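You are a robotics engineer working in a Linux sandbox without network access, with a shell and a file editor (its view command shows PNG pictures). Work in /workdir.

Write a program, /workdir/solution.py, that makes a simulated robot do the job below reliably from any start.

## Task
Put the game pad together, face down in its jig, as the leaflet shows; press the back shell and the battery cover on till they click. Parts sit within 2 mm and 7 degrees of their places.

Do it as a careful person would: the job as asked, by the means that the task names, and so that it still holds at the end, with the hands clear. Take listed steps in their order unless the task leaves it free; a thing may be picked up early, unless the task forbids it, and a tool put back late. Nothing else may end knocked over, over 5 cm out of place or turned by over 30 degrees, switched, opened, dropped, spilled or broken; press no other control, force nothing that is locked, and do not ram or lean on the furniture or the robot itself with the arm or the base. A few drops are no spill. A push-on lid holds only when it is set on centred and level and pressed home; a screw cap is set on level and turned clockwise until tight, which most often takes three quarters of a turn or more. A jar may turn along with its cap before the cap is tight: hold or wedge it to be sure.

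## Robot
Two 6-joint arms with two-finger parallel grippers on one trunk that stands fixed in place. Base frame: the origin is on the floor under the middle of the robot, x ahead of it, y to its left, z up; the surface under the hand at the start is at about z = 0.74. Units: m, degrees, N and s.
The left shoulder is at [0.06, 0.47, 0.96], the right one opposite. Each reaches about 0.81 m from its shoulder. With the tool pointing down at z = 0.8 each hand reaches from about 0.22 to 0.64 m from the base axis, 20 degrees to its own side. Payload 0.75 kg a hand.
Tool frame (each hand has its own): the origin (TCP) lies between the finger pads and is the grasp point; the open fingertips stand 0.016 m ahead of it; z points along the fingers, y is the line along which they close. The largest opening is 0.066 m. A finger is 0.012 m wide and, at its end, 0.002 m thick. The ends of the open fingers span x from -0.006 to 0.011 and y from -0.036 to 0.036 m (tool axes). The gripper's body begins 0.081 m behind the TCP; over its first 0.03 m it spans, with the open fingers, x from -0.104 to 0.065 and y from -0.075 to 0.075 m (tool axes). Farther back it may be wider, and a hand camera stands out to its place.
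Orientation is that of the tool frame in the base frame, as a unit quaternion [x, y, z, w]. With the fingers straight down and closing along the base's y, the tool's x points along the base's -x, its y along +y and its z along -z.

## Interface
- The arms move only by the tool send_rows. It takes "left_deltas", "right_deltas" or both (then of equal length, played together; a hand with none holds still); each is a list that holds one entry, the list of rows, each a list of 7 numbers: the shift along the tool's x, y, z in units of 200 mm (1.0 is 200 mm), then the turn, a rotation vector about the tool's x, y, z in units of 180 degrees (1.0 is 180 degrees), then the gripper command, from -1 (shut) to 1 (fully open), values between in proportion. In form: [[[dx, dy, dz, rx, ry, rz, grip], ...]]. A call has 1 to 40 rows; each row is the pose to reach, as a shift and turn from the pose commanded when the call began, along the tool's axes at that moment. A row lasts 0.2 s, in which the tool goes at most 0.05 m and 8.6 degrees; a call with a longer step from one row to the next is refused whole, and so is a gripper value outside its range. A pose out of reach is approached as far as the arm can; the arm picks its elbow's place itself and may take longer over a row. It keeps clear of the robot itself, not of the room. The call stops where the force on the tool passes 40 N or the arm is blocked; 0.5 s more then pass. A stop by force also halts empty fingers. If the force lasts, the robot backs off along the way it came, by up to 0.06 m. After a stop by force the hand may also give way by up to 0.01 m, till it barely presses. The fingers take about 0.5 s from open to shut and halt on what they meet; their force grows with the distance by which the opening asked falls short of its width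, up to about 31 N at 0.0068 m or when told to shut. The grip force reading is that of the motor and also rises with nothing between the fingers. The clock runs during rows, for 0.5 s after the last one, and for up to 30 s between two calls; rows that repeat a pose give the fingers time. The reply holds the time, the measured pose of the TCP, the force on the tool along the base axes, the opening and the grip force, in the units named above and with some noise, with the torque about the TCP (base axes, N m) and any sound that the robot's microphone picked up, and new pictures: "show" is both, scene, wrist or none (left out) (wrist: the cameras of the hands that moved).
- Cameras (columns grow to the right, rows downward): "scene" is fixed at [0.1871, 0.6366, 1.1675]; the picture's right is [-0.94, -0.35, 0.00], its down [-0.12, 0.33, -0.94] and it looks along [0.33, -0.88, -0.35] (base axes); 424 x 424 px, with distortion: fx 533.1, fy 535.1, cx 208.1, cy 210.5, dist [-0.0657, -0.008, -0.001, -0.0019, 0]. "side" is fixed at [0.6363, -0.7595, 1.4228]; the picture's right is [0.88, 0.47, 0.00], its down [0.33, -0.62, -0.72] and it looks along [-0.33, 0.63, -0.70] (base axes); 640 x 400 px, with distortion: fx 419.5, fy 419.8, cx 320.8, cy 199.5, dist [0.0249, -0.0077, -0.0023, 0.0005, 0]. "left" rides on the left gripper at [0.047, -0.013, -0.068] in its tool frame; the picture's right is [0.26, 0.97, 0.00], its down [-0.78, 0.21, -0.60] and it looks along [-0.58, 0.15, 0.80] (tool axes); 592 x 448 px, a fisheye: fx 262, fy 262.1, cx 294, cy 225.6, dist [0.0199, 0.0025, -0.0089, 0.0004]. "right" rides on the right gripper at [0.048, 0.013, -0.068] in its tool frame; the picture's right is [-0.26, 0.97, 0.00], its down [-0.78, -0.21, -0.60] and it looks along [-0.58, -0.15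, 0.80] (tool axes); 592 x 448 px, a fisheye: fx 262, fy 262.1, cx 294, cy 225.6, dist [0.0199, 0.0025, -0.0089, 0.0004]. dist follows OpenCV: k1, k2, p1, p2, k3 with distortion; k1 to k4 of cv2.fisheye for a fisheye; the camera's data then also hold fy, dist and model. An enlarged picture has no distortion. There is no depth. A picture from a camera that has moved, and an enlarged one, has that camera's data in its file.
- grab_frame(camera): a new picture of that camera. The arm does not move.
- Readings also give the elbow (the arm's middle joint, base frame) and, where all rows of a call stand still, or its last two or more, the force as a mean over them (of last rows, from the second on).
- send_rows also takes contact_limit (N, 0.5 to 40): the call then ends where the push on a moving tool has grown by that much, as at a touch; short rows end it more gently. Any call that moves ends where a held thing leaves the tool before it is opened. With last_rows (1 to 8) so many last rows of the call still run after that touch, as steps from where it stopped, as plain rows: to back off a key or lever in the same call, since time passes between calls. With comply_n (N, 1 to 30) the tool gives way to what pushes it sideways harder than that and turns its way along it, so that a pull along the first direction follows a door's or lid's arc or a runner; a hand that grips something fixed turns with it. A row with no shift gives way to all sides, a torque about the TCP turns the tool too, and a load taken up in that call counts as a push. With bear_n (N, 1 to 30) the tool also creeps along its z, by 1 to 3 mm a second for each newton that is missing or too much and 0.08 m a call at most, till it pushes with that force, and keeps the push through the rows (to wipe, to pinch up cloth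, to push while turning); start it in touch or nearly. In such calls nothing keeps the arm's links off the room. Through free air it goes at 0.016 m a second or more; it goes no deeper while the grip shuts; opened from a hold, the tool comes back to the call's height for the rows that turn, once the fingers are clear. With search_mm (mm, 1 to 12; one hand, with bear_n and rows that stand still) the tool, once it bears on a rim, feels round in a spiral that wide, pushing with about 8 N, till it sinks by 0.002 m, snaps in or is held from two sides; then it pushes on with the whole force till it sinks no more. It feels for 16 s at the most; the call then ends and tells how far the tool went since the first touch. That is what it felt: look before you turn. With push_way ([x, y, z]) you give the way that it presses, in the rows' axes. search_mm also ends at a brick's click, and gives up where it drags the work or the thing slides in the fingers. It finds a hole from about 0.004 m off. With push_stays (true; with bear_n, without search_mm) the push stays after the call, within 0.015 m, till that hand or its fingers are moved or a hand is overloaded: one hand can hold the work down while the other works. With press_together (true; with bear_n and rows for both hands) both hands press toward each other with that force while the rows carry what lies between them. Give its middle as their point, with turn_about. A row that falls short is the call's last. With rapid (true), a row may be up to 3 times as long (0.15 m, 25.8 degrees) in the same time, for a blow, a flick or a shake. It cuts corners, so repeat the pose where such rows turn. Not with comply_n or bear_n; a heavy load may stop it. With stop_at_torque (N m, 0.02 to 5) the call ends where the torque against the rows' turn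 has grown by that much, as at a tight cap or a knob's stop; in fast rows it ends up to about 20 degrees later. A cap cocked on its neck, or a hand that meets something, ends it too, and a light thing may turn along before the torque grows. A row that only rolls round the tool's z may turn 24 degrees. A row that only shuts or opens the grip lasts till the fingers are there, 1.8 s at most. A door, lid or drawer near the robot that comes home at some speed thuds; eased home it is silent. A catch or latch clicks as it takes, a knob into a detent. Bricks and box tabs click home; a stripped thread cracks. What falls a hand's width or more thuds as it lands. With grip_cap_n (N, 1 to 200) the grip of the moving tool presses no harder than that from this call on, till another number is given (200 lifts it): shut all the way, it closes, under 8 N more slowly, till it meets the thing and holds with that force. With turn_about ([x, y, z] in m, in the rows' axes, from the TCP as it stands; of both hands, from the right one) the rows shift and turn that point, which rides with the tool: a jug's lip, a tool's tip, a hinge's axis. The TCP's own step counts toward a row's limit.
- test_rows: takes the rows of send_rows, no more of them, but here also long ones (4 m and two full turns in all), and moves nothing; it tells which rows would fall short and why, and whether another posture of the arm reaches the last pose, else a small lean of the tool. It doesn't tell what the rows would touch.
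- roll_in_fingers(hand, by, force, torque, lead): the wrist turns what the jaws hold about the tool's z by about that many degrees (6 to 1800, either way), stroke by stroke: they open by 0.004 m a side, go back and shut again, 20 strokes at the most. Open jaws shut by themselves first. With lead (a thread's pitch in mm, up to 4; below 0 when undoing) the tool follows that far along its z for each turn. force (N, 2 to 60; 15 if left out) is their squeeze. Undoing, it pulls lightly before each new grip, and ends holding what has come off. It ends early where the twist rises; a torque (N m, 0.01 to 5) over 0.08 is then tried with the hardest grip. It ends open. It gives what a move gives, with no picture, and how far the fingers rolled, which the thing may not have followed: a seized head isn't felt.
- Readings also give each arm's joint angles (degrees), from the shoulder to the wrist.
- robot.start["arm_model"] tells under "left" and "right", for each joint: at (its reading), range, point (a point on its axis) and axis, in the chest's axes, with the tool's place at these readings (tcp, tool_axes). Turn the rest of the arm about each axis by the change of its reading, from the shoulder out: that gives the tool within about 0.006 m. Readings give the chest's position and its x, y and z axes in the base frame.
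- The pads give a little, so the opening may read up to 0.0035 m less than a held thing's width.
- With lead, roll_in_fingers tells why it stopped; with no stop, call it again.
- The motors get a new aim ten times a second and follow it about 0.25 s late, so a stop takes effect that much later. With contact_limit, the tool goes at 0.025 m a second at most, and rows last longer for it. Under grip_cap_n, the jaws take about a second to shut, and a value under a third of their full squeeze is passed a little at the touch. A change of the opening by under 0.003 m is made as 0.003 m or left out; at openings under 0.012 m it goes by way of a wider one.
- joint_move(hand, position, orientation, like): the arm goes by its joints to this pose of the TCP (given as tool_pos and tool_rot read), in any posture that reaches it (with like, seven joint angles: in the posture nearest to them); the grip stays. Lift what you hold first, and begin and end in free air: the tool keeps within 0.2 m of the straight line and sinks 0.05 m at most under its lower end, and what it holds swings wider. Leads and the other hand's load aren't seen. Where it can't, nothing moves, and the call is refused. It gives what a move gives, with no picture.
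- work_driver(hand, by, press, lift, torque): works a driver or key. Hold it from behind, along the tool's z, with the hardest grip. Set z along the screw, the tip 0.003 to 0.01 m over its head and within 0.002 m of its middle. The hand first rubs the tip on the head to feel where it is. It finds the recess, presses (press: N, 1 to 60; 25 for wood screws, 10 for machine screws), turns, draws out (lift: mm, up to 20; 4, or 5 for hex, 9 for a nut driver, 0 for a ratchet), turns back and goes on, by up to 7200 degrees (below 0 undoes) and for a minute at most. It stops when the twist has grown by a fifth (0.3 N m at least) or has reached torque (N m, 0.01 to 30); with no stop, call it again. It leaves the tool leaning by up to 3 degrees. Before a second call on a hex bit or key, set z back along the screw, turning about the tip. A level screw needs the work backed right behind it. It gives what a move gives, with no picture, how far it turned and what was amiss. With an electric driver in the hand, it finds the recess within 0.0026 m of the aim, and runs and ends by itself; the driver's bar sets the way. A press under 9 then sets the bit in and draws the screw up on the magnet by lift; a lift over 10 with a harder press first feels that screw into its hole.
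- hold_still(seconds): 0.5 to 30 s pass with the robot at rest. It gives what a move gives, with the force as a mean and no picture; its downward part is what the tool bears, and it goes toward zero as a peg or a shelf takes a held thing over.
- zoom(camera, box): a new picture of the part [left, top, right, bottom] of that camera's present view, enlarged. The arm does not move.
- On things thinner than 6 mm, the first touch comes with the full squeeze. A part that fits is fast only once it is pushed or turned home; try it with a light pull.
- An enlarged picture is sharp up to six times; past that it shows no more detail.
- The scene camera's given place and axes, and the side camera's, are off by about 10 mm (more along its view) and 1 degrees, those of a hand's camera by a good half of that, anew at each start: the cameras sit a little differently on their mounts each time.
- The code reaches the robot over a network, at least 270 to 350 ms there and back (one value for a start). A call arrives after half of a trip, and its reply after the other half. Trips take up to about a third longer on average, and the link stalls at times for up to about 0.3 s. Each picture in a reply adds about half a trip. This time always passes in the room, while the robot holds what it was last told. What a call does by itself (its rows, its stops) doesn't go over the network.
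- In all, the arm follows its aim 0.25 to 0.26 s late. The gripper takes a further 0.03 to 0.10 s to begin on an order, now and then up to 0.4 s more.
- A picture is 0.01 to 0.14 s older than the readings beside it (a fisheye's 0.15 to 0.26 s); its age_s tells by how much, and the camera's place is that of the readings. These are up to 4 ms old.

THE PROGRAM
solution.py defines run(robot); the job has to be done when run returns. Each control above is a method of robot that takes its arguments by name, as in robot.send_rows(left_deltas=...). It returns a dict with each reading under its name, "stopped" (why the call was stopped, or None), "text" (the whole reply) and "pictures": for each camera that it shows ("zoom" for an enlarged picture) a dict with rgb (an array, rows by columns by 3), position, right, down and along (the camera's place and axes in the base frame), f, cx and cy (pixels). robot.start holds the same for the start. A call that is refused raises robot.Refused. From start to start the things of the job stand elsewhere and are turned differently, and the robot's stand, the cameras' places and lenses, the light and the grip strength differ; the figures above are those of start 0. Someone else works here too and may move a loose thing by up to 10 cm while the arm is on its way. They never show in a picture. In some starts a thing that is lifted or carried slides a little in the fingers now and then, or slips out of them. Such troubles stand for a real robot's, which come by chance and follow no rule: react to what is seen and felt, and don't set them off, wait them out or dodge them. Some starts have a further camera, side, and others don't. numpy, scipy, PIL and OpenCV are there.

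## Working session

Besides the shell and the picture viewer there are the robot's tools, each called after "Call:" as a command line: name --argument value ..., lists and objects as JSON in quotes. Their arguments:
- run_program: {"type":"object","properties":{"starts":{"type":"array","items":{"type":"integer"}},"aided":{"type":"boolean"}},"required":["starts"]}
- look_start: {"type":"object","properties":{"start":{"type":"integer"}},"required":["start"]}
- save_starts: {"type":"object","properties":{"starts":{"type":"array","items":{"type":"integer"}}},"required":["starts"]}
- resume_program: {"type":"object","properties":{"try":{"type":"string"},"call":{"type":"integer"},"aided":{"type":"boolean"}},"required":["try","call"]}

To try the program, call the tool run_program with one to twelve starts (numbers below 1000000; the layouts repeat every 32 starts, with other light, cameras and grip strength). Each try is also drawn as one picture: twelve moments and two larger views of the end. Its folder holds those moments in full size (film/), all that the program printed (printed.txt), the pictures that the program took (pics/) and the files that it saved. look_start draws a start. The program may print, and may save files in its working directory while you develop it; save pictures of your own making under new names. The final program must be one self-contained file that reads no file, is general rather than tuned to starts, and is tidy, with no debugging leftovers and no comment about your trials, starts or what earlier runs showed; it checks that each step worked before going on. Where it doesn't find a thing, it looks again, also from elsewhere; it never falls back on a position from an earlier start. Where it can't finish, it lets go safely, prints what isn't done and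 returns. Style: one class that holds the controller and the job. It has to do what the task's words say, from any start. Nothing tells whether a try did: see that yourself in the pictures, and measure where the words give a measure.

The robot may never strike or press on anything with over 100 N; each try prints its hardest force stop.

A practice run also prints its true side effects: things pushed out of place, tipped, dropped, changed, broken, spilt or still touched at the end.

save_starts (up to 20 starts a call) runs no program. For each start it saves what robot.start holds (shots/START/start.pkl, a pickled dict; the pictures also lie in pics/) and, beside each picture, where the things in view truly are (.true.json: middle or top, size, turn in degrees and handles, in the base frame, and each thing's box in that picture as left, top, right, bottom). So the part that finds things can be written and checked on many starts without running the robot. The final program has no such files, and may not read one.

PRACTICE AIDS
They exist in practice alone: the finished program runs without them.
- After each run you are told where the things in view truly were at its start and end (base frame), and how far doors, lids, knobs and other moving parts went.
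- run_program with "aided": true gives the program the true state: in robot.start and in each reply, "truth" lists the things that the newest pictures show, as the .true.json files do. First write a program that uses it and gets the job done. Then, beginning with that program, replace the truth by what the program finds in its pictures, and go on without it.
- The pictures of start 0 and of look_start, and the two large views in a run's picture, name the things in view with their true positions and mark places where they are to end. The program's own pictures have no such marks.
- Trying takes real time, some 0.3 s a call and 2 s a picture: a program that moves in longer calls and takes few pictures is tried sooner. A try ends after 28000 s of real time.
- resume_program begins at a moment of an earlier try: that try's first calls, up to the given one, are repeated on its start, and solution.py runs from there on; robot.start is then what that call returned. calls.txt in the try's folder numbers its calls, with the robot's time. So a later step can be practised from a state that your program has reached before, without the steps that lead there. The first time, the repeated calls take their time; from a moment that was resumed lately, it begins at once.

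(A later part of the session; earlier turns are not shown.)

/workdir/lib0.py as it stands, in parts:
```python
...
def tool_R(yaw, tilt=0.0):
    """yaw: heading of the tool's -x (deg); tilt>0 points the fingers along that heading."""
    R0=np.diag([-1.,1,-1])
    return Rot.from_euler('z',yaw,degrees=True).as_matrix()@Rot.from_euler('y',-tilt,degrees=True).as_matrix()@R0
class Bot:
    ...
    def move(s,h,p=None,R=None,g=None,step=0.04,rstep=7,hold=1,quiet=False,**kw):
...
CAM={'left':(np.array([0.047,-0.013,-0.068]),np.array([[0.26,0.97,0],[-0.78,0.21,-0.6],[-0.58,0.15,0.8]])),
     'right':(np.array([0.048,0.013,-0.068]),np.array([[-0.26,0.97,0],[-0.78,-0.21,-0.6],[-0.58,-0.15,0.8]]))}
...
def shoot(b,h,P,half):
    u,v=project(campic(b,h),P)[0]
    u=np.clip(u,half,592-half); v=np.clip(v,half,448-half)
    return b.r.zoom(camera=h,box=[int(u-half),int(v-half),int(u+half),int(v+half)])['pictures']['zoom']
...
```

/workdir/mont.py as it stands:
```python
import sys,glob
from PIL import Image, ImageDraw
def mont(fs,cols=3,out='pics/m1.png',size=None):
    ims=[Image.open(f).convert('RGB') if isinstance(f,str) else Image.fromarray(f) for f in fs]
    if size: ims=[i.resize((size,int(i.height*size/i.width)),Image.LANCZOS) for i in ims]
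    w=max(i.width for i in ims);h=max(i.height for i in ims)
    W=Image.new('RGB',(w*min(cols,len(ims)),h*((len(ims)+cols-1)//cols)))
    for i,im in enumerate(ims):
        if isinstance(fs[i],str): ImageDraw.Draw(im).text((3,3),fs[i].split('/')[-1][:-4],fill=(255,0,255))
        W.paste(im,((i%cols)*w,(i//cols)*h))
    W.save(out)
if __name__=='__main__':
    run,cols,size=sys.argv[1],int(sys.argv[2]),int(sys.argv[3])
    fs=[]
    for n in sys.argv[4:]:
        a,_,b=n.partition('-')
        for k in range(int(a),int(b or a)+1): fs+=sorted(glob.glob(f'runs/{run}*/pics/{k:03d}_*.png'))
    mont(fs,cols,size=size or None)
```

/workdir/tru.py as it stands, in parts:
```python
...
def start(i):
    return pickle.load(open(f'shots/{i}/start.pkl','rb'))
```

View /workdir/pics/m1.png

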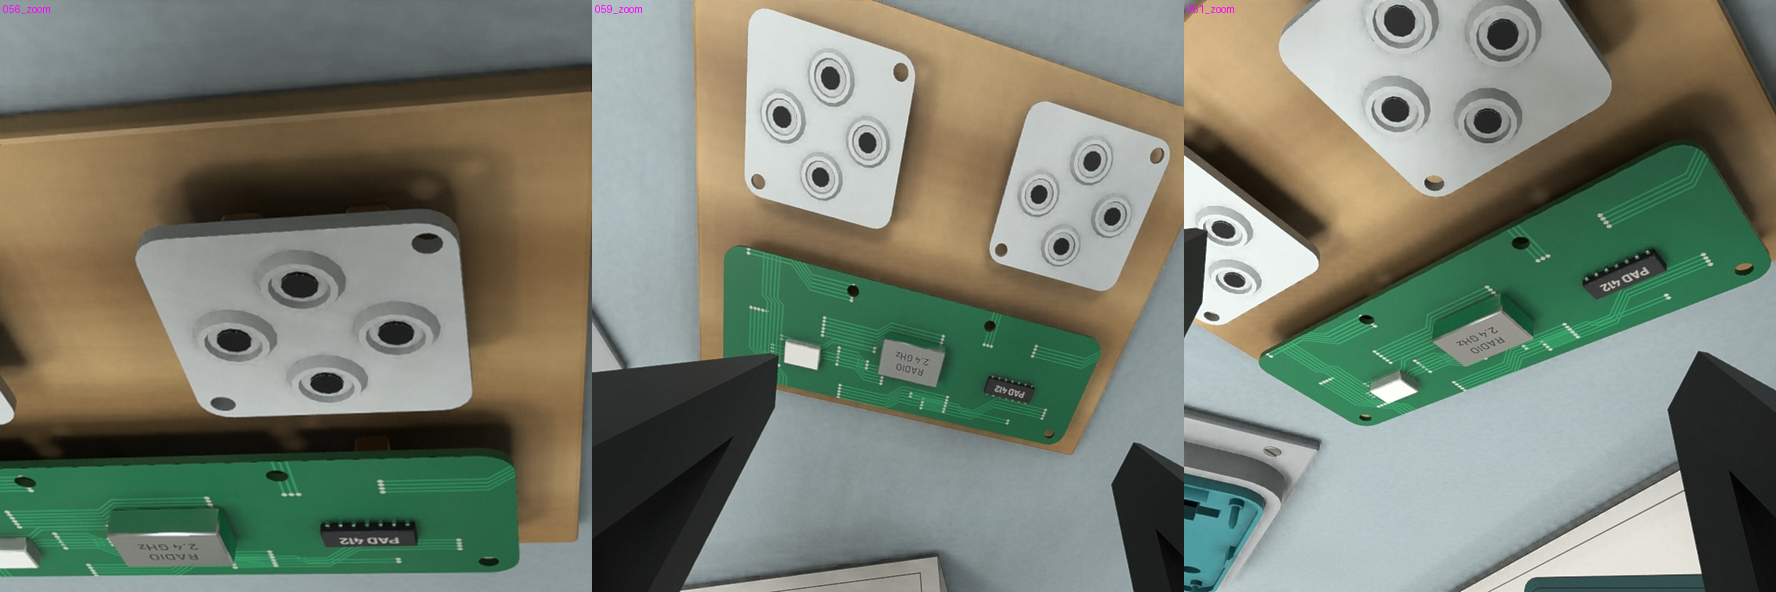

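```bash
cd /workdir; cat >> lib0.py <<'EOF'
class Kin:
    def __init__(s,m,chest):
        k=[0,1,3,4,5,6]
        s.q0=np.radians(np.array(m['at'])[k]); s.pt=np.array(m['point'])[k]+chest; s.ax=np.array(m['axis'])[k]
        s.ax/=np.linalg.norm(s.ax,axis=1)[:,None]
        s.lim=np.radians(np.array(m['range'])[k]); s.p0=np.array(m['tcp'])+chest
        s.R0=Rot.from_matrix(np.array(m['tool_axes']).T).as_matrix()
    def fk(s,q):
        R=np.eye(3);t=np.zeros(3);A=[];C=[]
        for i in range(6):
            A.append(R@s.ax[i]);C.append(R@s.pt[i]+t)
            Ri=Rot.from_rotvec(s.ax[i]*(q[i]-s.q0[i])).as_matrix()
            t=t+R@(s.pt[i]-Ri@s.pt[i]);R=R@Ri
        p=R@s.p0+t;A=np.array(A)
        return p,R@s.R0,np.vstack([np.cross(A,p-np.array(C)).T,A.T])
    def ik(s,p,R,q):
        q=np.array(q,float)
        for _ in range(40):
            pp,RR,J=s.fk(q); e=np.r_[p-pp,Rot.from_matrix(R@RR.T).as_rotvec()]
            if np.abs(e).max()<1e-7:break
            d=np.linalg.solve(J.T@J+1e-6*np.eye(6),J.T@e); q+=d*min(1,0.3/np.abs(d).max())
        return q
def joints(r,h): return np.radians(np.array(r[h+'_joint angles'])[[0,1,3,4,5,6]])
EOF
cat > solution.py <<'EOF'
import sys,os
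sys.path.insert(0,'/workdir')
from lib0 import *
def run(robot):
    b=Bot(robot); log=[]
    b.move('left',[0.35,0.3,0.98])
    h='right'; rng=np.random.default_rng(0)
    S=np.array([t for t in robot.start['truth'] if t['name']=='front shell'][0]['centre'])
    def go(p,R,tag,pic=True,**kw):
        r=b.move(h,p,R,quiet=True,**kw)
        im=shoot(b,h,S,120) if pic else None
        log.append(dict(tag=tag,p=b.p[h].copy(),R=b.R[h].copy(),r={k:v for k,v in r.items() if k!='pictures'},pic=im))
    P=S+[-0.02,0,0.065]; R=tool_R(20,10)
    go(P+[0,0,0.05],R,'a')
    go(P,R,'a')
    r=robot.hold_still(seconds=3); log.append(dict(tag='hold',p=b.p[h].copy(),R=b.R[h].copy(),r=r,pic=None))
    for ax in range(3):
        for d in list(range(2,17,2))+list(range(14,-17,-2))+list(range(-14,1,2)):
            go(P+np.eye(3)[ax]*d*1e-3,R,f'ax{ax}',pic=d%4==0)
    for i in range(30):
        yaw=rng.uniform(-60,110); tilt=rng.uniform(0,30)
        R=tool_R(yaw,tilt); t,A=CAM[h]
        d=A[2]-0.2*A[1]; d/=np.linalg.norm(d)
        p=S-R@d*rng.uniform(0.17,0.22)-R@t+rng.normal(0,0.008,3)*[1,1,0]
        go(p,R,'rand')
    pickle.dump((log,{k:v for k,v in robot.start.items() if k!='pictures'}),open('log.pkl','wb'))
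EOF
```

```text
(no output)
```

Call:
run_program --starts '[0]' --aided true

```text
start 0: the program ran to its end; ended at 257 s after 210 calls; force stops 0; side effects: none; picture: runs/005_start0/film.png
truly, at the start (base frame, m): orange pad button middle [0.443, -0.268, 0.746], turned 130.0 degrees; cream pad button middle [0.396, -0.19, 0.746], turned 77.0 degrees; cream pad button middle [0.342, -0.079, 0.746], turned -178.0 degrees; orange pad button middle [0.392, -0.101, 0.746], turned 5.0 degrees; direction key middle [0.445, -0.337, 0.746], turned -120.0 degrees; start key strip middle [0.298, 0.009, 0.745], turned 23.0 degrees; contact rubber middle [0.492, 0.122, 0.756], turned -117.0 degrees; contact rubber middle [0.457, 0.054, 0.756], turned -117.0 degrees; pad circuit board middle [0.529, 0.06, 0.758], turned -117.0 degrees; battery pack middle [0.362, -0.416, 0.744], turned 24.0 degrees; back shell middle [0.558, -0.349, 0.749], turned 78.0 degrees; battery cover middle [0.345, -0.277, 0.746], turned -60.0 degrees; front shell middle [0.475, -0.15, 0.759], turned -90.0 degrees; ribbed rest middle [0.502, 0.074, 0.747], turned -117.0 degrees; alcohol bottle middle [0.375, -0.532, 0.783], turned -80.0 degrees; polish bottle middle [0.3, -0.532, 0.776], turned -95.0 degrees
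truly, at the end (base frame, m): orange pad button middle [0.443, -0.268, 0.746], turned 130.0 degrees; cream pad button middle [0.396, -0.19, 0.746], turned 77.0 degrees; cream pad button middle [0.342, -0.079, 0.746], turned -178.0 degrees; orange pad button middle [0.392, -0.101, 0.746], turned 5.0 degrees; direction key middle [0.445, -0.337, 0.746], turned -120.0 degrees; start key strip middle [0.298, 0.009, 0.745], turned 23.0 degrees; contact rubber middle [0.492, 0.122, 0.756], turned -117.0 degrees; contact rubber middle [0.457, 0.054, 0.756], turned -117.0 degrees; pad circuit board middle [0.529, 0.06, 0.758], turned -117.0 degrees; battery pack middle [0.362, -0.416, 0.744], turned 24.0 degrees; back shell middle [0.558, -0.349, 0.749], turned 78.0 degrees; battery cover middle [0.345, -0.277, 0.746], turned -60.0 degrees; front shell middle [0.475, -0.15, 0.759], turned -90.0 degrees; yellow lead middle [0.372, 0.331, 0.743]; leaflet middle [0.727, -0.169, 0.873], turned -92.0 degrees; yellow plug middle [0.484, 0.297, 0.746], turned -90.0 degrees
2.6 left cmd [0.35 0.3  0.98] err mm [-1.5 -1.2 -4. ] rot [-0.11  0.69  0.  ] F [9.7, -6.6, 2.3] op 0.066
```

```bash
cd /workdir; cat > an1.py <<'EOF'
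from lib0 import *
import sys,glob
np.set_printoptions(linewidth=200,suppress=True,precision=2)
log,st=pickle.load(open(glob.glob(f'runs/{sys.argv[1]}*/log.pkl')[0],'rb'))
h='right'
K=Kin(st['arm_model'][h],np.array(st['chest position']))
prev=None
for L in log:
    r=L['r'];q=joints(r,h)
    pm=np.array(r[h+'_tool_pos']);Rm=Rot.from_quat(r[h+'_tool_rot']).as_matrix()
    qm=K.ik(pm,Rm,q); qc=K.ik(L['p'],L['R'],q)
    pf=K.fk(q)[0]
    if L['tag']!='ax1':print(L['tag'],np.round((pm-L['p'])*1e3,1),'e',np.degrees(qm-qc),'dq',np.degrees(qm-prev).round(1) if prev is not None else '', (np.round(np.linalg.norm(pf-pm)*1e3,1)))
    prev=qm
EOF
python3 an1.py 005
```

```text
a [-1.5 -1.8  1.5] e [ 0.03 -0.25  0.08 -0.2   0.66  0.68] dq  0.2
a [1.7 0.7 4.8] e [ 0.03 -0.25 -0.57 -0.27  0.68  0.13] dq [-0.   4.5  2.1 -0.5 -7.2  0.1] 0.2
hold [1.1 0.3 3.3] e [ 0.01 -0.18 -0.39 -0.19  0.52 -0.03] dq [-0.   0.1  0.2  0.1 -0.2 -0.2] 0.3
ax0 [-1.3  0.   1.2] e [ 0.21 -0.14 -0.02 -0.34  0.45  0.27] dq [ 0.   0.3 -0.1 -0.1  0.1  0.1] 0.3
ax0 [-1.5 -0.1  0.5] e [ 0.21 -0.11  0.07 -0.35  0.32  0.29] dq [-0.1  0.3 -0.4  0.   0.1 -0.2] 0.7
ax0 [-1.5 -1.   0.7] e [ 0.11 -0.31  0.42 -0.3   0.01  0.17] dq [-0.3  0.1 -0.1  0.1 -0.1 -0.3] 0.7
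ax0 [-1.  -0.5  1. ] e [ 0.16 -0.19  0.13 -0.43  0.25  0.4 ] dq [-0.1  0.4 -0.8 -0.1  0.4  0. ] 0.3
ax0 [-1.  -1.4  1.3] e [ 0.08 -0.32  0.3  -0.42  0.2   0.31] dq [-0.2  0.1 -0.3  0.1  0.2 -0.3] 0.8
ax0 [-0.5 -0.9  1.1] e [ 0.09 -0.18  0.08 -0.41  0.27  0.31] dq [-0.1  0.4 -0.7  0.   0.3 -0.2] 0.6
ax0 [-0.4 -0.6  0.6] e [ 0.11 -0.08  0.02 -0.42  0.24  0.33] dq [-0.1  0.4 -0.6  0.   0.2 -0.2] 0.2
ax0 [-0.6 -0.9  0.8] e [ 0.09 -0.16  0.12 -0.42  0.22  0.32] dq [-0.2  0.2 -0.4  0.   0.2 -0.2] 0.5
ax0 [ 1.7 -0.8  0.8] e [-0.07  0.16 -0.47 -0.37  0.48  0.11] dq [-0.   0.1 -0.1  0.   0.  -0. ] 0.4
ax0 [ 3.2 -1.1  0.3] e [-0.17  0.4  -0.82 -0.47  0.64  0.06] dq [ 0.1 -0.   0.1 -0.1 -0.1  0.1] 0.8
ax0 [ 2.3 -1.2 -2.4] e [-0.14  0.72 -0.86 -0.37  0.71 -0.08] dq [ 0.2  0.1  0.4  0.1 -0.1  0.1] 0.4
ax0 [ 2.1 -1.6 -4.3] e [-0.21  0.94 -0.88 -0.22  0.7  -0.1 ] dq [ 0.1 -0.   0.5  0.1 -0.2  0.2] 0.9
ax0 [ 0.7 -2.  -7.4] e [-0.15  1.29 -0.91 -0.17  0.9  -0.17] dq [ 0.2  0.1  0.4  0.  -0.   0.1] 0.6
ax0 [ 0.1 -2.5 -9.5] e [-0.13  1.45 -0.76 -0.25  0.75  0.02] dq [ 0.2 -0.1  0.6 -0.1 -0.4  0.4] 0.7
ax0 [ -0.6  -3.4 -12.1] e [-0.19  1.72 -0.71 -0.14  0.78 -0.09] dq [ 0.1  0.   0.5  0.1 -0.2  0.1] 0.7
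ax0 [ -1.4  -3.6 -14. ] e [-0.14  1.87 -0.58 -0.19  0.66 -0.1 ] dq [ 0.2 -0.1  0.6 -0.1 -0.3  0.2] 0.3
ax0 [ -1.2  -3.5 -15.4] e [-0.17  2.11 -0.7  -0.11  0.65 -0.18] dq [ 0.1 -0.   0.3  0.  -0.2  0.1] 0.4
ax0 [ -1.3  -3.9 -16.1] e [-0.18  2.21 -0.74 -0.14  0.74 -0.17] dq [ 0.1 -0.1  0.4 -0.1 -0.1  0.2] 0.5
ax0 [ -1.4  -4.2 -16.6] e [-0.2   2.22 -0.64 -0.14  0.62 -0.19] dq [ 0.1 -0.2  0.6 -0.  -0.3  0.2] 0.6
ax0 [ -2.1  -4.6 -16.6] e [-0.19  2.1  -0.39 -0.14  0.5  -0.16] dq [ 0.2 -0.4  0.7 -0.1 -0.3  0.2] 0.8
ax0 [ -1.9  -4.1 -15.8] e [-0.13  2.04 -0.45 -0.22  0.52 -0.06] dq [ 0.2 -0.3  0.4 -0.1 -0.2  0.3] 0.5
ax0 [ -1.7  -4.4 -16.6] e [-0.2   2.17 -0.51 -0.12  0.54 -0.19] dq [ 0.1 -0.1  0.4  0.  -0.2  0.1] 0.6
ax0 [ -1.9  -4.9 -16.3] e [-0.24  2.07 -0.37 -0.11  0.51 -0.23] dq [ 0.1 -0.3  0.6 -0.  -0.2  0.2] 0.6
ax0 [ -2.4  -4.  -16.4] e [-0.11  2.12 -0.43 -0.12  0.52 -0.1 ] dq [ 0.3 -0.2  0.4 -0.1 -0.2  0.3] 0.5
ax0 [ -4.4  -3.9 -16. ] e [ 0.08  1.8   0.09 -0.26  0.25  0.2 ] dq [ 0.  -0.1  0.1 -0.1 -0.1  0.1] 0.6
ax0 [ -5.1  -3.6 -14.7] e [ 0.18  1.48  0.41 -0.34  0.01  0.47] dq [-0.1 -0.1 -0.1 -0.  -0.1  0.1] 0.2
ax0 [ -4.6  -2.8 -12.3] e [ 0.24  1.31  0.17 -0.41  0.32  0.54] dq [-0.1  0.1 -0.7 -0.   0.5 -0.1] 0.2
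ax0 [ -3.7  -3.7 -10.6] e [ 0.12  0.97  0.46 -0.52  0.02  0.49] dq [-0.3 -0.1 -0.2 -0.1 -0.1 -0.2] 0.4
ax0 [-2.6 -3.  -7.8] e [ 0.06  0.72  0.31 -0.4   0.09  0.35] dq [-0.2 -0.  -0.6  0.2  0.3 -0.3] 0.6
ax0 [-2.8 -1.7 -5.4] e [ 0.2   0.45  0.3  -0.46  0.12  0.49] dq [-0.  -0.  -0.5 -0.   0.2 -0.1] 0.6
ax0 [-0.8 -1.2 -2.3] e [ 0.08  0.22  0.07 -0.39  0.15  0.19] dq [-0.3  0.  -0.7  0.1  0.2 -0.5] 0.8
ax0 [-0.8 -0.5 -0. ] e [ 0.15 -0.06  0.11 -0.44  0.14  0.4 ] dq [-0.1 -0.  -0.4 -0.   0.2  0. ] 0.6
ax2 [-1.8 -3.  -5.8] e [-0.07  0.49  0.3  -0.19  0.1  -0.03] dq [ 0.1 -0.  -0.  -0.1  0.2  0.2] 0.1
ax2 [-2.1 -3.3 -7.4] e [-0.03  0.74  0.15 -0.3   0.31  0.18] dq [ 0.   0.1 -0.2 -0.1  0.5  0.2] 0.1
ax2 [-1.8 -2.9 -8.2] e [-0.02  0.89  0.04 -0.31  0.27  0.19] dq [ 0.  -0.  -0.2  0.   0.2 -0. ] 0.3
ax2 [ -2.1  -3.2 -10. ] e [-0.05  1.04  0.15 -0.23  0.1   0.02] dq [-0.  -0.   0.   0.1  0.1 -0.2] 0.4
ax2 [ -2.1  -3.3 -11.6] e [ 0.    1.3   0.01 -0.42  0.21  0.29] dq [ 0.1  0.1 -0.2 -0.2  0.4  0.2] 0.5
ax2 [ -2.8  -3.8 -13.4] e [ 0.    1.47  0.08 -0.4   0.23  0.29] dq [ 0.  -0.  -0.   0.   0.3 -0. ] 0.5
ax2 [ -3.1  -3.9 -14.9] e [ 0.02  1.55  0.25 -0.41 -0.03  0.33] dq [ 0.  -0.1  0.1 -0.   0.   0. ] 0.5
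ax2 [ -3.4  -4.5 -16.5] e [-0.02  1.73  0.25 -0.38  0.05  0.27] dq [-0.  -0.  -0.1  0.   0.4 -0.1] 0.6
ax2 [ -3.3  -4.1 -13.9] e [ 0.01  1.54  0.02 -0.36  0.47  0.26] dq [ 0.  -0.  -0.1  0.   0.1  0. ] 0.6
ax2 [ -2.8  -3.7 -11.5] e [-0.01  1.34 -0.12 -0.29  0.65  0.19] dq [-0.  -0.  -0.   0.  -0.1 -0. ] 0.5
ax2 [-2.  -3.1 -9.3] e [ 0.01  1.11 -0.14 -0.4   0.56  0.27] dq [ 0.  -0.   0.1 -0.1 -0.4  0.1] 0.6
ax2 [-1.5 -2.7 -7.1] e [-0.01  0.92 -0.27 -0.33  0.71  0.19] dq [-0.   0.  -0.   0.  -0.1 -0. ] 0.8
ax2 [-0.6 -1.9 -4.8] e [-0.02  0.68 -0.29 -0.3   0.56  0.05] dq [-0.  -0.   0.1  0.  -0.4 -0.1] 0.8
ax2 [-0.1 -1.3 -2.5] e [-0.02  0.5  -0.45 -0.24  0.73 -0.02] dq [-0.   0.  -0.1  0.  -0.1 -0. ] 0.5
ax2 [ 0.4 -0.9 -0.7] e [-0.01  0.3  -0.44 -0.26  0.67 -0.01] dq [ 0.  -0.   0.1 -0.  -0.3  0. ] 0.4
ax2 [ 1.  -0.7  1.1] e [-0.04  0.08 -0.42 -0.28  0.6  -0.02] dq [-0.  -0.   0.1 -0.  -0.3  0. ] 0.3
ax2 [1.6 0.  2.7] e [-0.05 -0.09 -0.42 -0.18  0.46 -0.1 ] dq [-0.   0.   0.1  0.1 -0.4 -0. ] 0.6
ax2 [1.5 0.1 3.1] e [-0.06 -0.08 -0.54 -0.09  0.67 -0.17] dq [-0.   0.2 -0.   0.1 -0.1 -0. ] 0.6
ax2 [1.9 0.4 3.5] e [-0.04 -0.09 -0.6  -0.17  0.64 -0.1 ] dq [ 0.   0.2  0.  -0.1 -0.3  0.1] 0.7
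ax2 [2.2 0.5 4.2] e [-0.05 -0.12 -0.71 -0.16  0.77 -0.13] dq [-0.   0.2 -0.  -0.  -0.1 -0. ] 0.5
ax2 [2.3 0.7 4.5] e [-0.02 -0.17 -0.67 -0.25  0.69 -0.04] dq [ 0.   0.2  0.1 -0.1 -0.4  0.1] 0.5
ax2 [2.3 0.8 4.9] e [-0.01 -0.2  -0.7  -0.24  0.75 -0.04] dq [ 0.   0.2  0.  -0.  -0.2  0. ] 0.6
ax2 [2.4 0.7 4.4] e [-0.03 -0.15 -0.68 -0.25  0.69 -0.05] dq [-0.   0.3  0.1 -0.  -0.3  0. ] 0.5
ax2 [2.6 1.  4.2] e [-0.06 -0.11 -0.71 -0.11  0.61 -0.15] dq [-0.   0.3  0.   0.1 -0.3 -0.1] 0.6
ax2 [2.4 0.8 1.7] e [-0.06  0.1  -0.55 -0.14  0.24 -0.11] dq [-0.   0.   0.1 -0.  -0.1  0. ] 0.5
ax2 [ 1.7  0.4 -0.4] e [-0.03  0.27 -0.41 -0.21  0.09 -0.02] dq [ 0.  -0.   0.1 -0.1  0.1  0.1] 0.4
ax2 [ 0.6 -0.4 -2.9] e [ 0.04  0.55 -0.42 -0.38  0.3   0.14] dq [ 0.1  0.1 -0.1 -0.1  0.5  0.1] 0.5
ax2 [-0.2 -1.5 -5. ] e [-0.03  0.73 -0.32 -0.26  0.37  0.01] dq [-0.1 -0.   0.   0.1  0.3 -0.2] 0.7
ax2 [-0.7 -2.  -6.9] e [-0.02  0.89 -0.22 -0.33  0.28  0.21] dq [ 0.  -0.   0.  -0.1  0.2  0.2] 0.5
ax2 [-1.3 -2.  -8.9] e [ 0.01  1.07 -0.11 -0.28  0.09  0.21] dq [ 0.  -0.   0.   0.1  0.1 -0. ] 0.1
ax2 [ -1.8  -2.5 -10.8] e [ 0.03  1.3  -0.16 -0.37  0.22  0.18] dq [ 0.   0.  -0.1 -0.1  0.4 -0.1] 0.3
ax2 [ -2.1  -2.9 -12.5] e [ 0.04  1.48 -0.11 -0.44  0.16  0.35] dq [ 0.  -0.  -0.  -0.1  0.2  0.1] 0.5
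rand [ -1.3  -1.  -15.3] e [ 0.09  2.09 -0.5  -0.29  0.03  0.16] dq [ -4.   -4.1   3.9   6.8   1.7 -36.3] 0.2
rand [ -0.3  -2.5 -13. ] e [-0.12  1.96 -0.44 -0.63  0.19  0.33] dq [  0.5 -13.6  24.4   2.5 -24.5   3.2] 0.3
rand [-1.3 -0.2  0.9] e [ 0.12 -0.27  0.27 -0.13  0.02  0.55] dq [ -2.3  12.1 -33.   -3.7  40.3 -41.2] 0.8
rand [-0.2 -1.7  1. ] e [-0.13 -0.23  0.17  0.06  0.21 -0.35] dq [  9.5   2.9   3.9 -13.1 -13.1 110.6] 0.4
rand [ -0.3  -0.4 -12.8] e [ 0.17  1.97 -0.51 -0.57  0.18  0.42] dq [ -6.5 -13.2  16.7  13.8  -6.3 -67.5] 0.1
rand [-3.4 -1.9  1. ] e [ 0.1  -0.53  0.64 -0.22  0.28  0.13] dq [ -2.9   7.5  -7.7   4.4  -0.2 -18. ] 0.5
rand [  0.9  -2.3 -11.3] e [-0.27  1.77 -0.4  -0.15  0.04 -0.26] dq [  9.5 -11.1  23.1 -29.8 -23.5  67.4] 0.6
rand [-0.5 -0.4  1.2] e [ 0.03 -0.34  0.35 -0.1  -0.24 -0.01] dq [ -4.9   9.6 -23.3  24.3  25.  -43.5] 0.3
rand [ 0.8 -2.7  0.6] e [-0.18 -0.17  0.27 -0.16  0.17 -0.15] dq [ 17.4  18.4 -29.2 -25.4  28.4 111.3] 0.7
rand [ -1.2  -1.3 -16.4] e [ 0.03  2.1  -0.36 -0.14 -0.01  0.03] dq [-15.4  -9.8  15.7  21.4 -14.7 -63.7] 0.5
rand [  0.1  -2.8 -13.5] e [-0.15  1.94 -0.69 -0.27  0.51  0.4 ] dq [  0.4   0.    3.   -0.5  -4.7 -10.3] 0.4
rand [ 0.7 -2.   0.2] e [-0.1  -0.25  0.51 -0.41 -0.29  0.19] dq [ 16.4  -0.1   4.8 -29.7   0.1  67.1] 0.4
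rand [ -0.7  -1.9 -12.8] e [ 0.17  1.95 -0.61 -0.53  0.74  0.49] dq [ -7.8 -10.9  21.9  -2.9 -29.9 -37.3] 0.4
rand [-2.1  0.5  1.7] e [ 0.13 -0.36  0.29  0.03  0.18  0.43] dq [ -25.2    9.5  -30.6   51.5   35.8 -147.1] 0.5
rand [ 1.  -2.2 -9.3] e [-0.29  1.29 -0.23  0.04 -0.08 -0.31] dq [ 23.3 -10.4  25.  -37.  -26.6 135.6] 0.5
rand [-1.7 -0.1  0.6] e [ 0.07 -0.31  0.43 -0.01 -0.1   0.31] dq [ -28.8   12.9  -15.8   57.7   16.6 -152.3] 0.2
rand [ 0.8 -2.1 -0.1] e [-0.01  0.07  0.12 -0.55  0.3  -0.18] dq [ 39.4   2.5 -10.  -67.6  14.2 205.5] 0.5
rand [-1.2 -0.5  1.8] e [-0.   -0.47  0.45  0.21 -0.15 -0.07] dq [ -33.9  -14.5   29.3   70.2  -32.8 -187. ] 0.4
rand [ 1.4 -2.1  0.3] e [-0.2  -0.08  0.13 -0.14  0.04 -0.42] dq [ 27.4  24.7 -51.4 -59.6  45.8 189.9] 0.6
rand [ -4.5  -2.3 -14.5] e [ 0.19  1.7   0.13 -0.51  0.33  0.43] dq [ -20.9  -26.4   44.6   33.7  -34.6 -154.7] 0.6
rand [ 0.1 -2.5  0.4] e [-0.11 -0.32  0.49 -0.3  -0.17 -0.12] dq [ 15.7   3.8 -10.7 -24.3   8.4  99.5] 0.4
rand [-0.9 -0.6  1.3] e [ 0.1  -0.3   0.26 -0.3   0.02  0.25] dq [ -14.6    8.2   -9.2   18.3    5.6 -115.9] 0.7
rand [ -2.4  -1.2 -14.6] e [ 0.16  1.98 -0.54 -0.61  0.42  0.04] dq [ -2.8  -4.   12.3  10.1 -13.2   2.9] 0.6
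rand [ 0.4 -2.3  1.2] e [-0.17 -0.24  0.14 -0.26  0.14  0.21] dq [  0.1   0.4  -8.5  -4.5  13.6 -20. ] 0.3
rand [ 0.9 -0.7  1.7] e [-0.   -0.14 -0.11 -0.32  0.4   0.02] dq [ 18.3  -5.6  22.3 -47.3 -30.9 145.6] 0.3
rand [-0.1 -0.4  0.5] e [ 0.12  0.01 -0.05 -0.38  0.23 -0.45] dq [ -2.1  20.9 -46.2  24.2  45.3  39.6] 0.6
rand [ -3.9  -1.1 -13.8] e [ 0.22  1.5   0.16 -0.24  0.21  0.32] dq [ -14.5  -12.    16.4   14.8   -7.  -177. ] 0.6
rand [  0.8  -3.4 -10.1] e [-0.2   1.55 -0.3  -0.68  0.34  0.37] dq [ 15.5 -17.2  42.7 -39.3 -48.  125.2] 0.7
rand [-1.9 -0.4  2. ] e [ 0.13 -0.45  0.32 -0.26  0.18  0.29] dq [ -19.5   15.4  -34.6   51.9   35.2 -125.7] 0.8
rand [ -3.9  -0.7 -13.3] e [ 0.14  1.64 -0.07 -0.27  0.18  0.15] dq [ -6.7  -2.8  10.5  13.4  -5.1 -16.3] 0.1
```

```bash
cd /workdir; cat > mb.py <<'EOF'
# model building: multi-view edge fit of parametric contours (mm)
import numpy as np, cv2, json, glob
from PIL import Image
from scipy.spatial.transform import Rotation as Rot
from scipy.optimize import least_squares
np.set_printoptions(linewidth=200,suppress=True,precision=3)
def load(run,n):
    f=glob.glob(f'runs/{run}*/pics/{n:03d}_zoom.png')[0]
    p=json.load(open(f[:-3]+'json')); p['rgb']=np.array(Image.open(f).convert('RGB'))
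    return p
def pose_from_reading(pic,origin,yaw):
    Rc=np.array([pic['right'],pic['down'],pic['along']]); Rc=Rot.from_matrix(Rc).as_matrix()
    Ro=Rot.from_euler('z',yaw,degrees=True).as_matrix()
    return np.r_[Rot.from_matrix(Rc@Ro).as_rotvec(),Rc@(np.array(origin)-pic['position'])*1e3]
def proj(pic,x,P):
    Q=Rot.from_rotvec(x[:3]).apply(P)+x[3:]
    return np.c_[pic['cx']+pic['f']*Q[:,0]/Q[:,2],pic['cy']+pic['f']*Q[:,1]/Q[:,2]]
def eye(x): return -Rot.from_rotvec(x[:3]).inv().apply(x[3:])
def back(pic,x,uv,z):
    uv=np.atleast_2d(uv).astype(float); d=Rot.from_rotvec(x[:3]).inv().apply(np.c_[(uv[:,0]-pic['cx'])/pic['f'],(uv[:,1]-pic['cy'])/pic['f'],np.ones(len(uv))]); e=eye(x)
    return e+d*((z-e[2])/d[:,2])[:,None]
def pnp(pic,x,P,uv,w=0.02):
    return least_squares(lambda y:np.r_[(proj(pic,y,np.array(P,float))-uv).ravel(),(y-x)*[20,20,20,w,w,w]],x).x
def ring(cx,cy,r,z,n=24,s=1):
    a=np.arange(n)*2*np.pi/n+0.05; N=np.c_[np.cos(a),np.sin(a),0*a]
    return N*r+[cx,cy,z],N*s
def seg(a,b,n):
    a=np.array(a,float);b=np.array(b,float);t=(np.arange(n)+.5)/n*.9+.05
    d=(b-a)/np.linalg.norm(b-a)
    return a+t[:,None]*(b-a),np.tile([d[1],-d[0],0],(n,1))
def cat(L): return np.vstack([l[0] for l in L]),np.vstack([l[1] for l in L])
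def rrect(L,W,r,z,nl=30,nw=12,nc=5,s=1,c=(0,0)):
    a,b=L/2,W/2;out=[seg((-a+r,-b,z),(a-r,-b,z),nl),seg((a,-b+r,z),(a,b-r,z),nw),seg((a-r,b,z),(-a+r,b,z),nl),seg((-a,b-r,z),(-a,-b+r,z),nw)]
    for k,(sx,sy) in enumerate([(1,1),(-1,1),(-1,-1),(1,-1)]):
        t=(np.arange(nc)+.5)/nc*np.pi/2+k*np.pi/2; N=np.c_[np.cos(t),np.sin(t),0*t]
        out.append((N*r+[sx*(a-r),sy*(b-r),z],N))
    P,N=cat(out); return P+[c[0],c[1],0],N*s
def cross(cx,cy,a,b,z,n=4,s=1):
    V=[(a,-b),(a,b),(b,b),(b,a),(-b,a),(-b,b),(-a,b),(-a,-b),(-b,-b),(-b,-a),(b,-a),(b,-b)]
    P,N=cat([seg((*V[i],z),(*V[(i+1)%12],z),n) for i in range(12)]); return P+[cx,cy,0],N*s
def match(pic,x,P,N,r,minc=2.0):
    img=pic.setdefault('fl',cv2.GaussianBlur(np.sqrt(pic['rgb'].astype(np.float32))*16,(0,0),0.8))
    uv=proj(pic,x,P); T=np.cross([0,0,1],N); T[np.linalg.norm(T,axis=1)<1e-6]=[0,0,1]
    t=proj(pic,x,P+T*.01)-uv; t/=np.linalg.norm(t,axis=1)[:,None]; n=np.c_[t[:,1],-t[:,0]]
    s=np.arange(-r-1,r+1.01,.5); prof=0
    for k in (-2,-1,0,1,2):
        G=(uv+k*t)[:,None]+s[None,:,None]*n[:,None]
        prof=prof+cv2.remap(img,G[...,0].astype(np.float32),G[...,1].astype(np.float32),cv2.INTER_LINEAR,borderMode=cv2.BORDER_REPLICATE)/5
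    g=np.linalg.norm(prof[:,2:]-prof[:,:-2],axis=2); s=s[1:-1]
    pk=np.zeros_like(g); pk[:,1:-1]=g[:,1:-1]*((g[:,1:-1]>=g[:,2:])&(g[:,1:-1]>g[:,:-2]))
    i=np.argmax(np.minimum(pk,15)*np.exp(-.5*(s/(.6*r))**2),axis=1); k=np.arange(len(P)); ii=np.clip(i,1,len(s)-2)
    a,b,c=g[k,ii-1],g[k,ii],g[k,ii+1]; off=s[ii]+.5*np.clip(.5*(a-c)/np.minimum(a-2*b+c,-1e-6),-1,1)
    H,W=img.shape[:2]
    ok=(pk[k,i]>minc)&(uv>4).all(1)&(uv[:,0]<W-4)&(uv[:,1]<H-4)
    return uv+off[:,None]*n,n,ok
def bundle(pics,xs,model,par,free,radii,verbose=True):
    """model(par,eye)-> P,N,visible"""
    xs=[x.copy() for x in xs]; par=dict(par)
    for r,usefree in radii:
        fr=free if usefree else []
        M=[]
        for p,x in zip(pics,xs):
            P,N,vis=model(par,eye(x)); m,n,ok=match(p,x,P,N,r); ok&=vis
            if 'mask' in p:
                uv=np.clip(proj(p,x,P).round().astype(int),0,591); ok&=p['mask'][uv[:,1],uv[:,0]]
            M.append((m[ok],n[ok],ok))
        def res(v):
            q=dict(par); q.update(zip(fr,v[:len(fr)])); P=model(q,None)[0]; out=[(v[:len(fr)]-[par[k] for k in fr])*.2]
            for i,(p,(m,n,ok)) in enumerate(zip(pics,M)):
                y=v[len(fr)+6*i:][:6]
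                out+=[((proj(p,y,P[ok])-m)*n).sum(1),(y-xs[i])*[20,20,20,.1,.1,.1]]
            return np.concatenate(out)
        s=least_squares(res,np.r_[[par[k] for k in fr],np.concatenate(xs)],loss='cauchy',f_scale=max(.5,r/5),max_nfev=15,x_scale='jac')
        par.update(zip(fr,s.x[:len(fr)])); xs=list(s.x[len(fr):].reshape(-1,6))
        if verbose: print(r,len(s.fun),'med',np.median(np.abs(s.fun)).round(3))
    return xs,par
def draw(pic,x,model,par,up=1):
    im=cv2.resize((255*(pic['rgb']/255.)**.7).astype(np.uint8),None,fx=up,fy=up,interpolation=cv2.INTER_CUBIC); P,N,vis=model(par,eye(x))
    for u in (proj(pic,x,P[vis])+.5)*up-.5:
        if np.abs(u).max()<5000: cv2.circle(im,tuple((u*16).astype(int).tolist()),16,(255,0,0),-1,cv2.LINE_AA,4)
    return im
def front(P,N,e): return np.ones(len(P),bool) if e is None else ((e-P)*N).sum(1)>0
def sd_rrect(p,L,W,r):
    q=np.abs(p[...,:2])-[L/2-r,W/2-r]; return np.linalg.norm(np.maximum(q,0),axis=-1)+np.minimum(q.max(-1),0)-r
def at_z(P,e,z): return P+(e-P)*((z-P[:,2])/(e[2]-P[:,2]))[:,None]
EOF
cat > m_shell.py <<'EOF'
from mb import *
from mont import mont
import pickle
pic=load('004',17)
x=pose_from_reading(pic,[0.475,-0.15,0.74],-90)
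uv=np.array([(201,369),(179,404),(237,395),(214,429),(285,370),(331,362),(420,363),(240,344),(367,321),(174,450)])
print(back(pic,x,uv,13))
print(back(pic,x,[(96,358),(537,277),(128,467),(537,405),(72,323),(557,228)],3))
print(back(pic,x,[(210,313),(400,278),(250,463),(400,437),(130,400),(508,350)],20))
EOF
python3 m_shell.py
```

```text
[[ 39.304  -7.76   13.   ]
 [ 52.494   3.132  13.   ]
 [ 28.053   5.181  13.   ]
 [ 41.313  16.121  13.   ]
 [  6.934   0.409  13.   ]
 [-10.955   1.699  13.   ]
 [-43.097   9.851  13.   ]
 [ 21.487 -12.95   13.   ]
 [-26.844  -9.249  13.   ]
 [ 60.88   20.815  13.   ]]
[[ 86.067 -23.473   3.   ]
 [-90.129  -9.685   3.   ]
 [ 89.74   24.829   3.   ]
 [-86.774  36.905   3.   ]
 [ 90.868 -38.982   3.   ]
 [-97.802 -23.797   3.   ]]
[[ 27.639 -25.052  20.   ]
 [-39.563 -19.321  20.   ]
 [ 28.537  31.824  20.   ]
 [-30.594  34.321  20.   ]
 [ 68.376  -2.862  20.   ]
 [-71.491  12.265  20.   ]]
```

```bash
cd /workdir; cat > m_shell.py <<'EOF'
from mb import *
from mont import mont
import pickle
par=dict(L=146,W=58,r=13,zr=19,wall=2,zf=13,cx=41.5,cy=0,d=12,rb=5.7,sx=9,sy=-4,rs=4,ca=13.5,cb=4.7,kx=-41.5,ky=0,px=17.5,py=17.5,rboss=3,zb=15.5,rt=0.6,zt=28,
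  nL=158,nW=70,nr=18,zn=14,z0=3,bL=190,bW=76,zfb=10,qx=88,qy=24,qr=3.5,qz=4,zs=10)
def model(q,e):
    out=[];vis=[]
    def add(c,v=None,inside=False):
        out.append(c); ok=np.ones(len(c[0]),bool) if v is None or e is None else v(*c)
        if inside and e is not None:
            ok&=sd_rrect(at_z(c[0],e,q['zr']),q['L']-2*q['wall'],q['W']-2*q['wall'],q['r']-q['wall'])<-.3
        vis.append(ok)
    fr=lambda P,N:front(P,N,e)
    add(rrect(q['L'],q['W'],q['r'],q['zr'])); add(rrect(q['L']-2*q['wall'],q['W']-2*q['wall'],q['r']-q['wall'],q['zr'],s=-1))
    add(rrect(q['L']-2*q['wall'],q['W']-2*q['wall'],q['r']-q['wall'],q['zf'],s=-1),fr,True)
    for dx,dy in((1,0),(0,1),(-1,0),(0,-1)):
        add(ring(q['cx']+dx*q['d'],q['cy']+dy*q['d'],q['rb'],q['zf'],s=-1),None,True)
    for s in(1,-1): add(ring(s*q['sx'],q['sy'],q['rs'],q['zf'],16,s=-1),None,True)
    add(cross(q['kx'],q['ky'],q['ca'],q['cb'],q['zf'],s=-1),None,True)
    for s in(1,-1):
        for t in(1,-1):
            c=(s*(q['cx']+t*q['px']),q['cy']+t*q['py'])
            add(ring(*c,q['rboss'],q['zb'],12),None,True); add(ring(*c,q['rt'],q['zt'],8))
    def notbehind(P,N): return sd_rrect(at_z(P,e,q['zr']),q['L'],q['W'],q['r'])>.5
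    add(rrect(q['nL'],q['nW'],q['nr'],q['zn']),notbehind)
    add(rrect(q['nL'],q['nW'],q['nr'],q['z0']),fr)
    def nb2(P,N): return notbehind(P,N)&(sd_rrect(at_z(P,e,q['zn']),q['nL'],q['nW'],q['nr'])>.5)
    add(rrect(q['bL'],q['bW'],1,q['z0'],nc=1),nb2)
    for s in(1,-1):
        for t in(1,-1): add(ring(s*q['qx'],t*q['qy'],q['qr'],q['qz'],12),nb2)
    P,N=cat(out); return P,N,np.concatenate(vis)
def fingermask(p):
    d=(p['rgb'].astype(int).max(2)<62)&(p['rgb'][...,1].astype(int)-p['rgb'][...,0]<10)
    d=cv2.morphologyEx(d.astype(np.uint8),cv2.MORPH_OPEN,np.ones((25,25)))
    return cv2.dilate(d,np.ones((15,15)))==0
if __name__=='__main__':
    H={'n':(41.5,-12,13),'o':(53.5,0,13),'i':(29.5,0,13),'f':(41.5,12,13),'s1':(9,-4,13),'s2':(-9,-4,13),'c':(-41.5,0,13),'p1':(24,-17.5,28),'p2':(-24,-17.5,28),'p3':(59,17.5,28),'p4':(-59,17.5,28)}
    C=[('004',17,dict(n=(201,369),o=(179,404),i=(237,395),f=(214,429),s1=(285,370),s2=(331,362),c=(420,363))),
       ('004',20,dict(n=(289,272),o=(209,385),i=(404,356),f=(320,465),p1=(442,193),p3=(171,563))),
       ('004',22,dict(s2=(102,293),c=(330,369),p2=(213,242),p4=(430,541))),
       ('004',25,dict(n=(366,303),o=(236,318),i=(372,377),f=(254,391),s1=(501,404),p1=(511,403),p3=(122,446))),
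       ('004',27,dict(s1=(39,473),s2=(128,435),c=(336,372),p2=(161,420),p4=(510,463))),
       ('003',5,dict(n=(186,372),o=(168,406),i=(226,396),f=(206,429),s1=(275,371),s2=(323,362),c=(414,359))),
       ('003',8,dict(n=(195,279),o=(146,301),i=(221,333),f=(175,353),s1=(289,343),s2=(339,365),c=(413,413)))]
    pics=[];xs=[]
    for run,n,c in C:
        p=load(run,n); p['mask']=fingermask(p); x=pose_from_reading(p,[0.475,-0.15,0.74],-90)
        y=pnp(p,x,[H[k] for k in c],np.array(list(c.values())),0.2); pics.append(p); xs.append(y)
        print(np.abs(proj(p,y,np.array([H[k] for k in c],float))-list(c.values())).max())
    fixed=('L','zt','zfb','zs')
    xs,par=bundle(pics,xs,model,par,[k for k in par if k not in fixed],[(10,1),(8,1),(6,1),(5,1),(4,1),(3,1)])
    print({k:round(float(v),2) for k,v in par.items()})
    pickle.dump((xs,par),open('shell.pkl','wb'))
    mont([draw(pics[i],xs[i],model,par) for i in (1,3,4,0,5,6)],3)
EOF
time python3 m_shell.py
```

```text
3.589553157157752
0.9862580694326084
4.584330217731349
9.029569245640687
6.143517163312026
2.9289552140571686
2.7229222239189426
10 3368 med 0.824
8 3543 med 0.403
6 3539 med 0.2
5 3438 med 0.15
4 3470 med 0.155
3 3374 med 0.133
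{'L': 146.0, 'W': 57.65, 'r': 9.79, 'zr': 19.03, 'wall': 2.02, 'zf': 16.07, 'cx': 41.72, 'cy': 0.02, 'd': 11.91, 'rb': 5.6, 'sx': 8.94, 'sy': -5.95, 'rs': 3.84, 'ca': 13.77, 'cb': 4.84, 'kx': -41.73, 'ky': -0.0, 'px': 17.89, 'py': 17.88, 'rboss': 2.97, 'zb': 16.13, 'rt': 0.59, 'zt': 28.0, 'nL': 157.77, 'nW': 70.33, 'nr': 20.61, 'zn': 14.97, 'z0': 4.9, 'bL': 192.63, 'bW': 78.71, 'zfb': 10.0, 'qx': 88.42, 'qy': 23.87, 'qr': 2.97, 'qz': 6.11, 'zs': 10.0}
real	0m14.154s
user	0m22.307s
sys	0m0.112s
```

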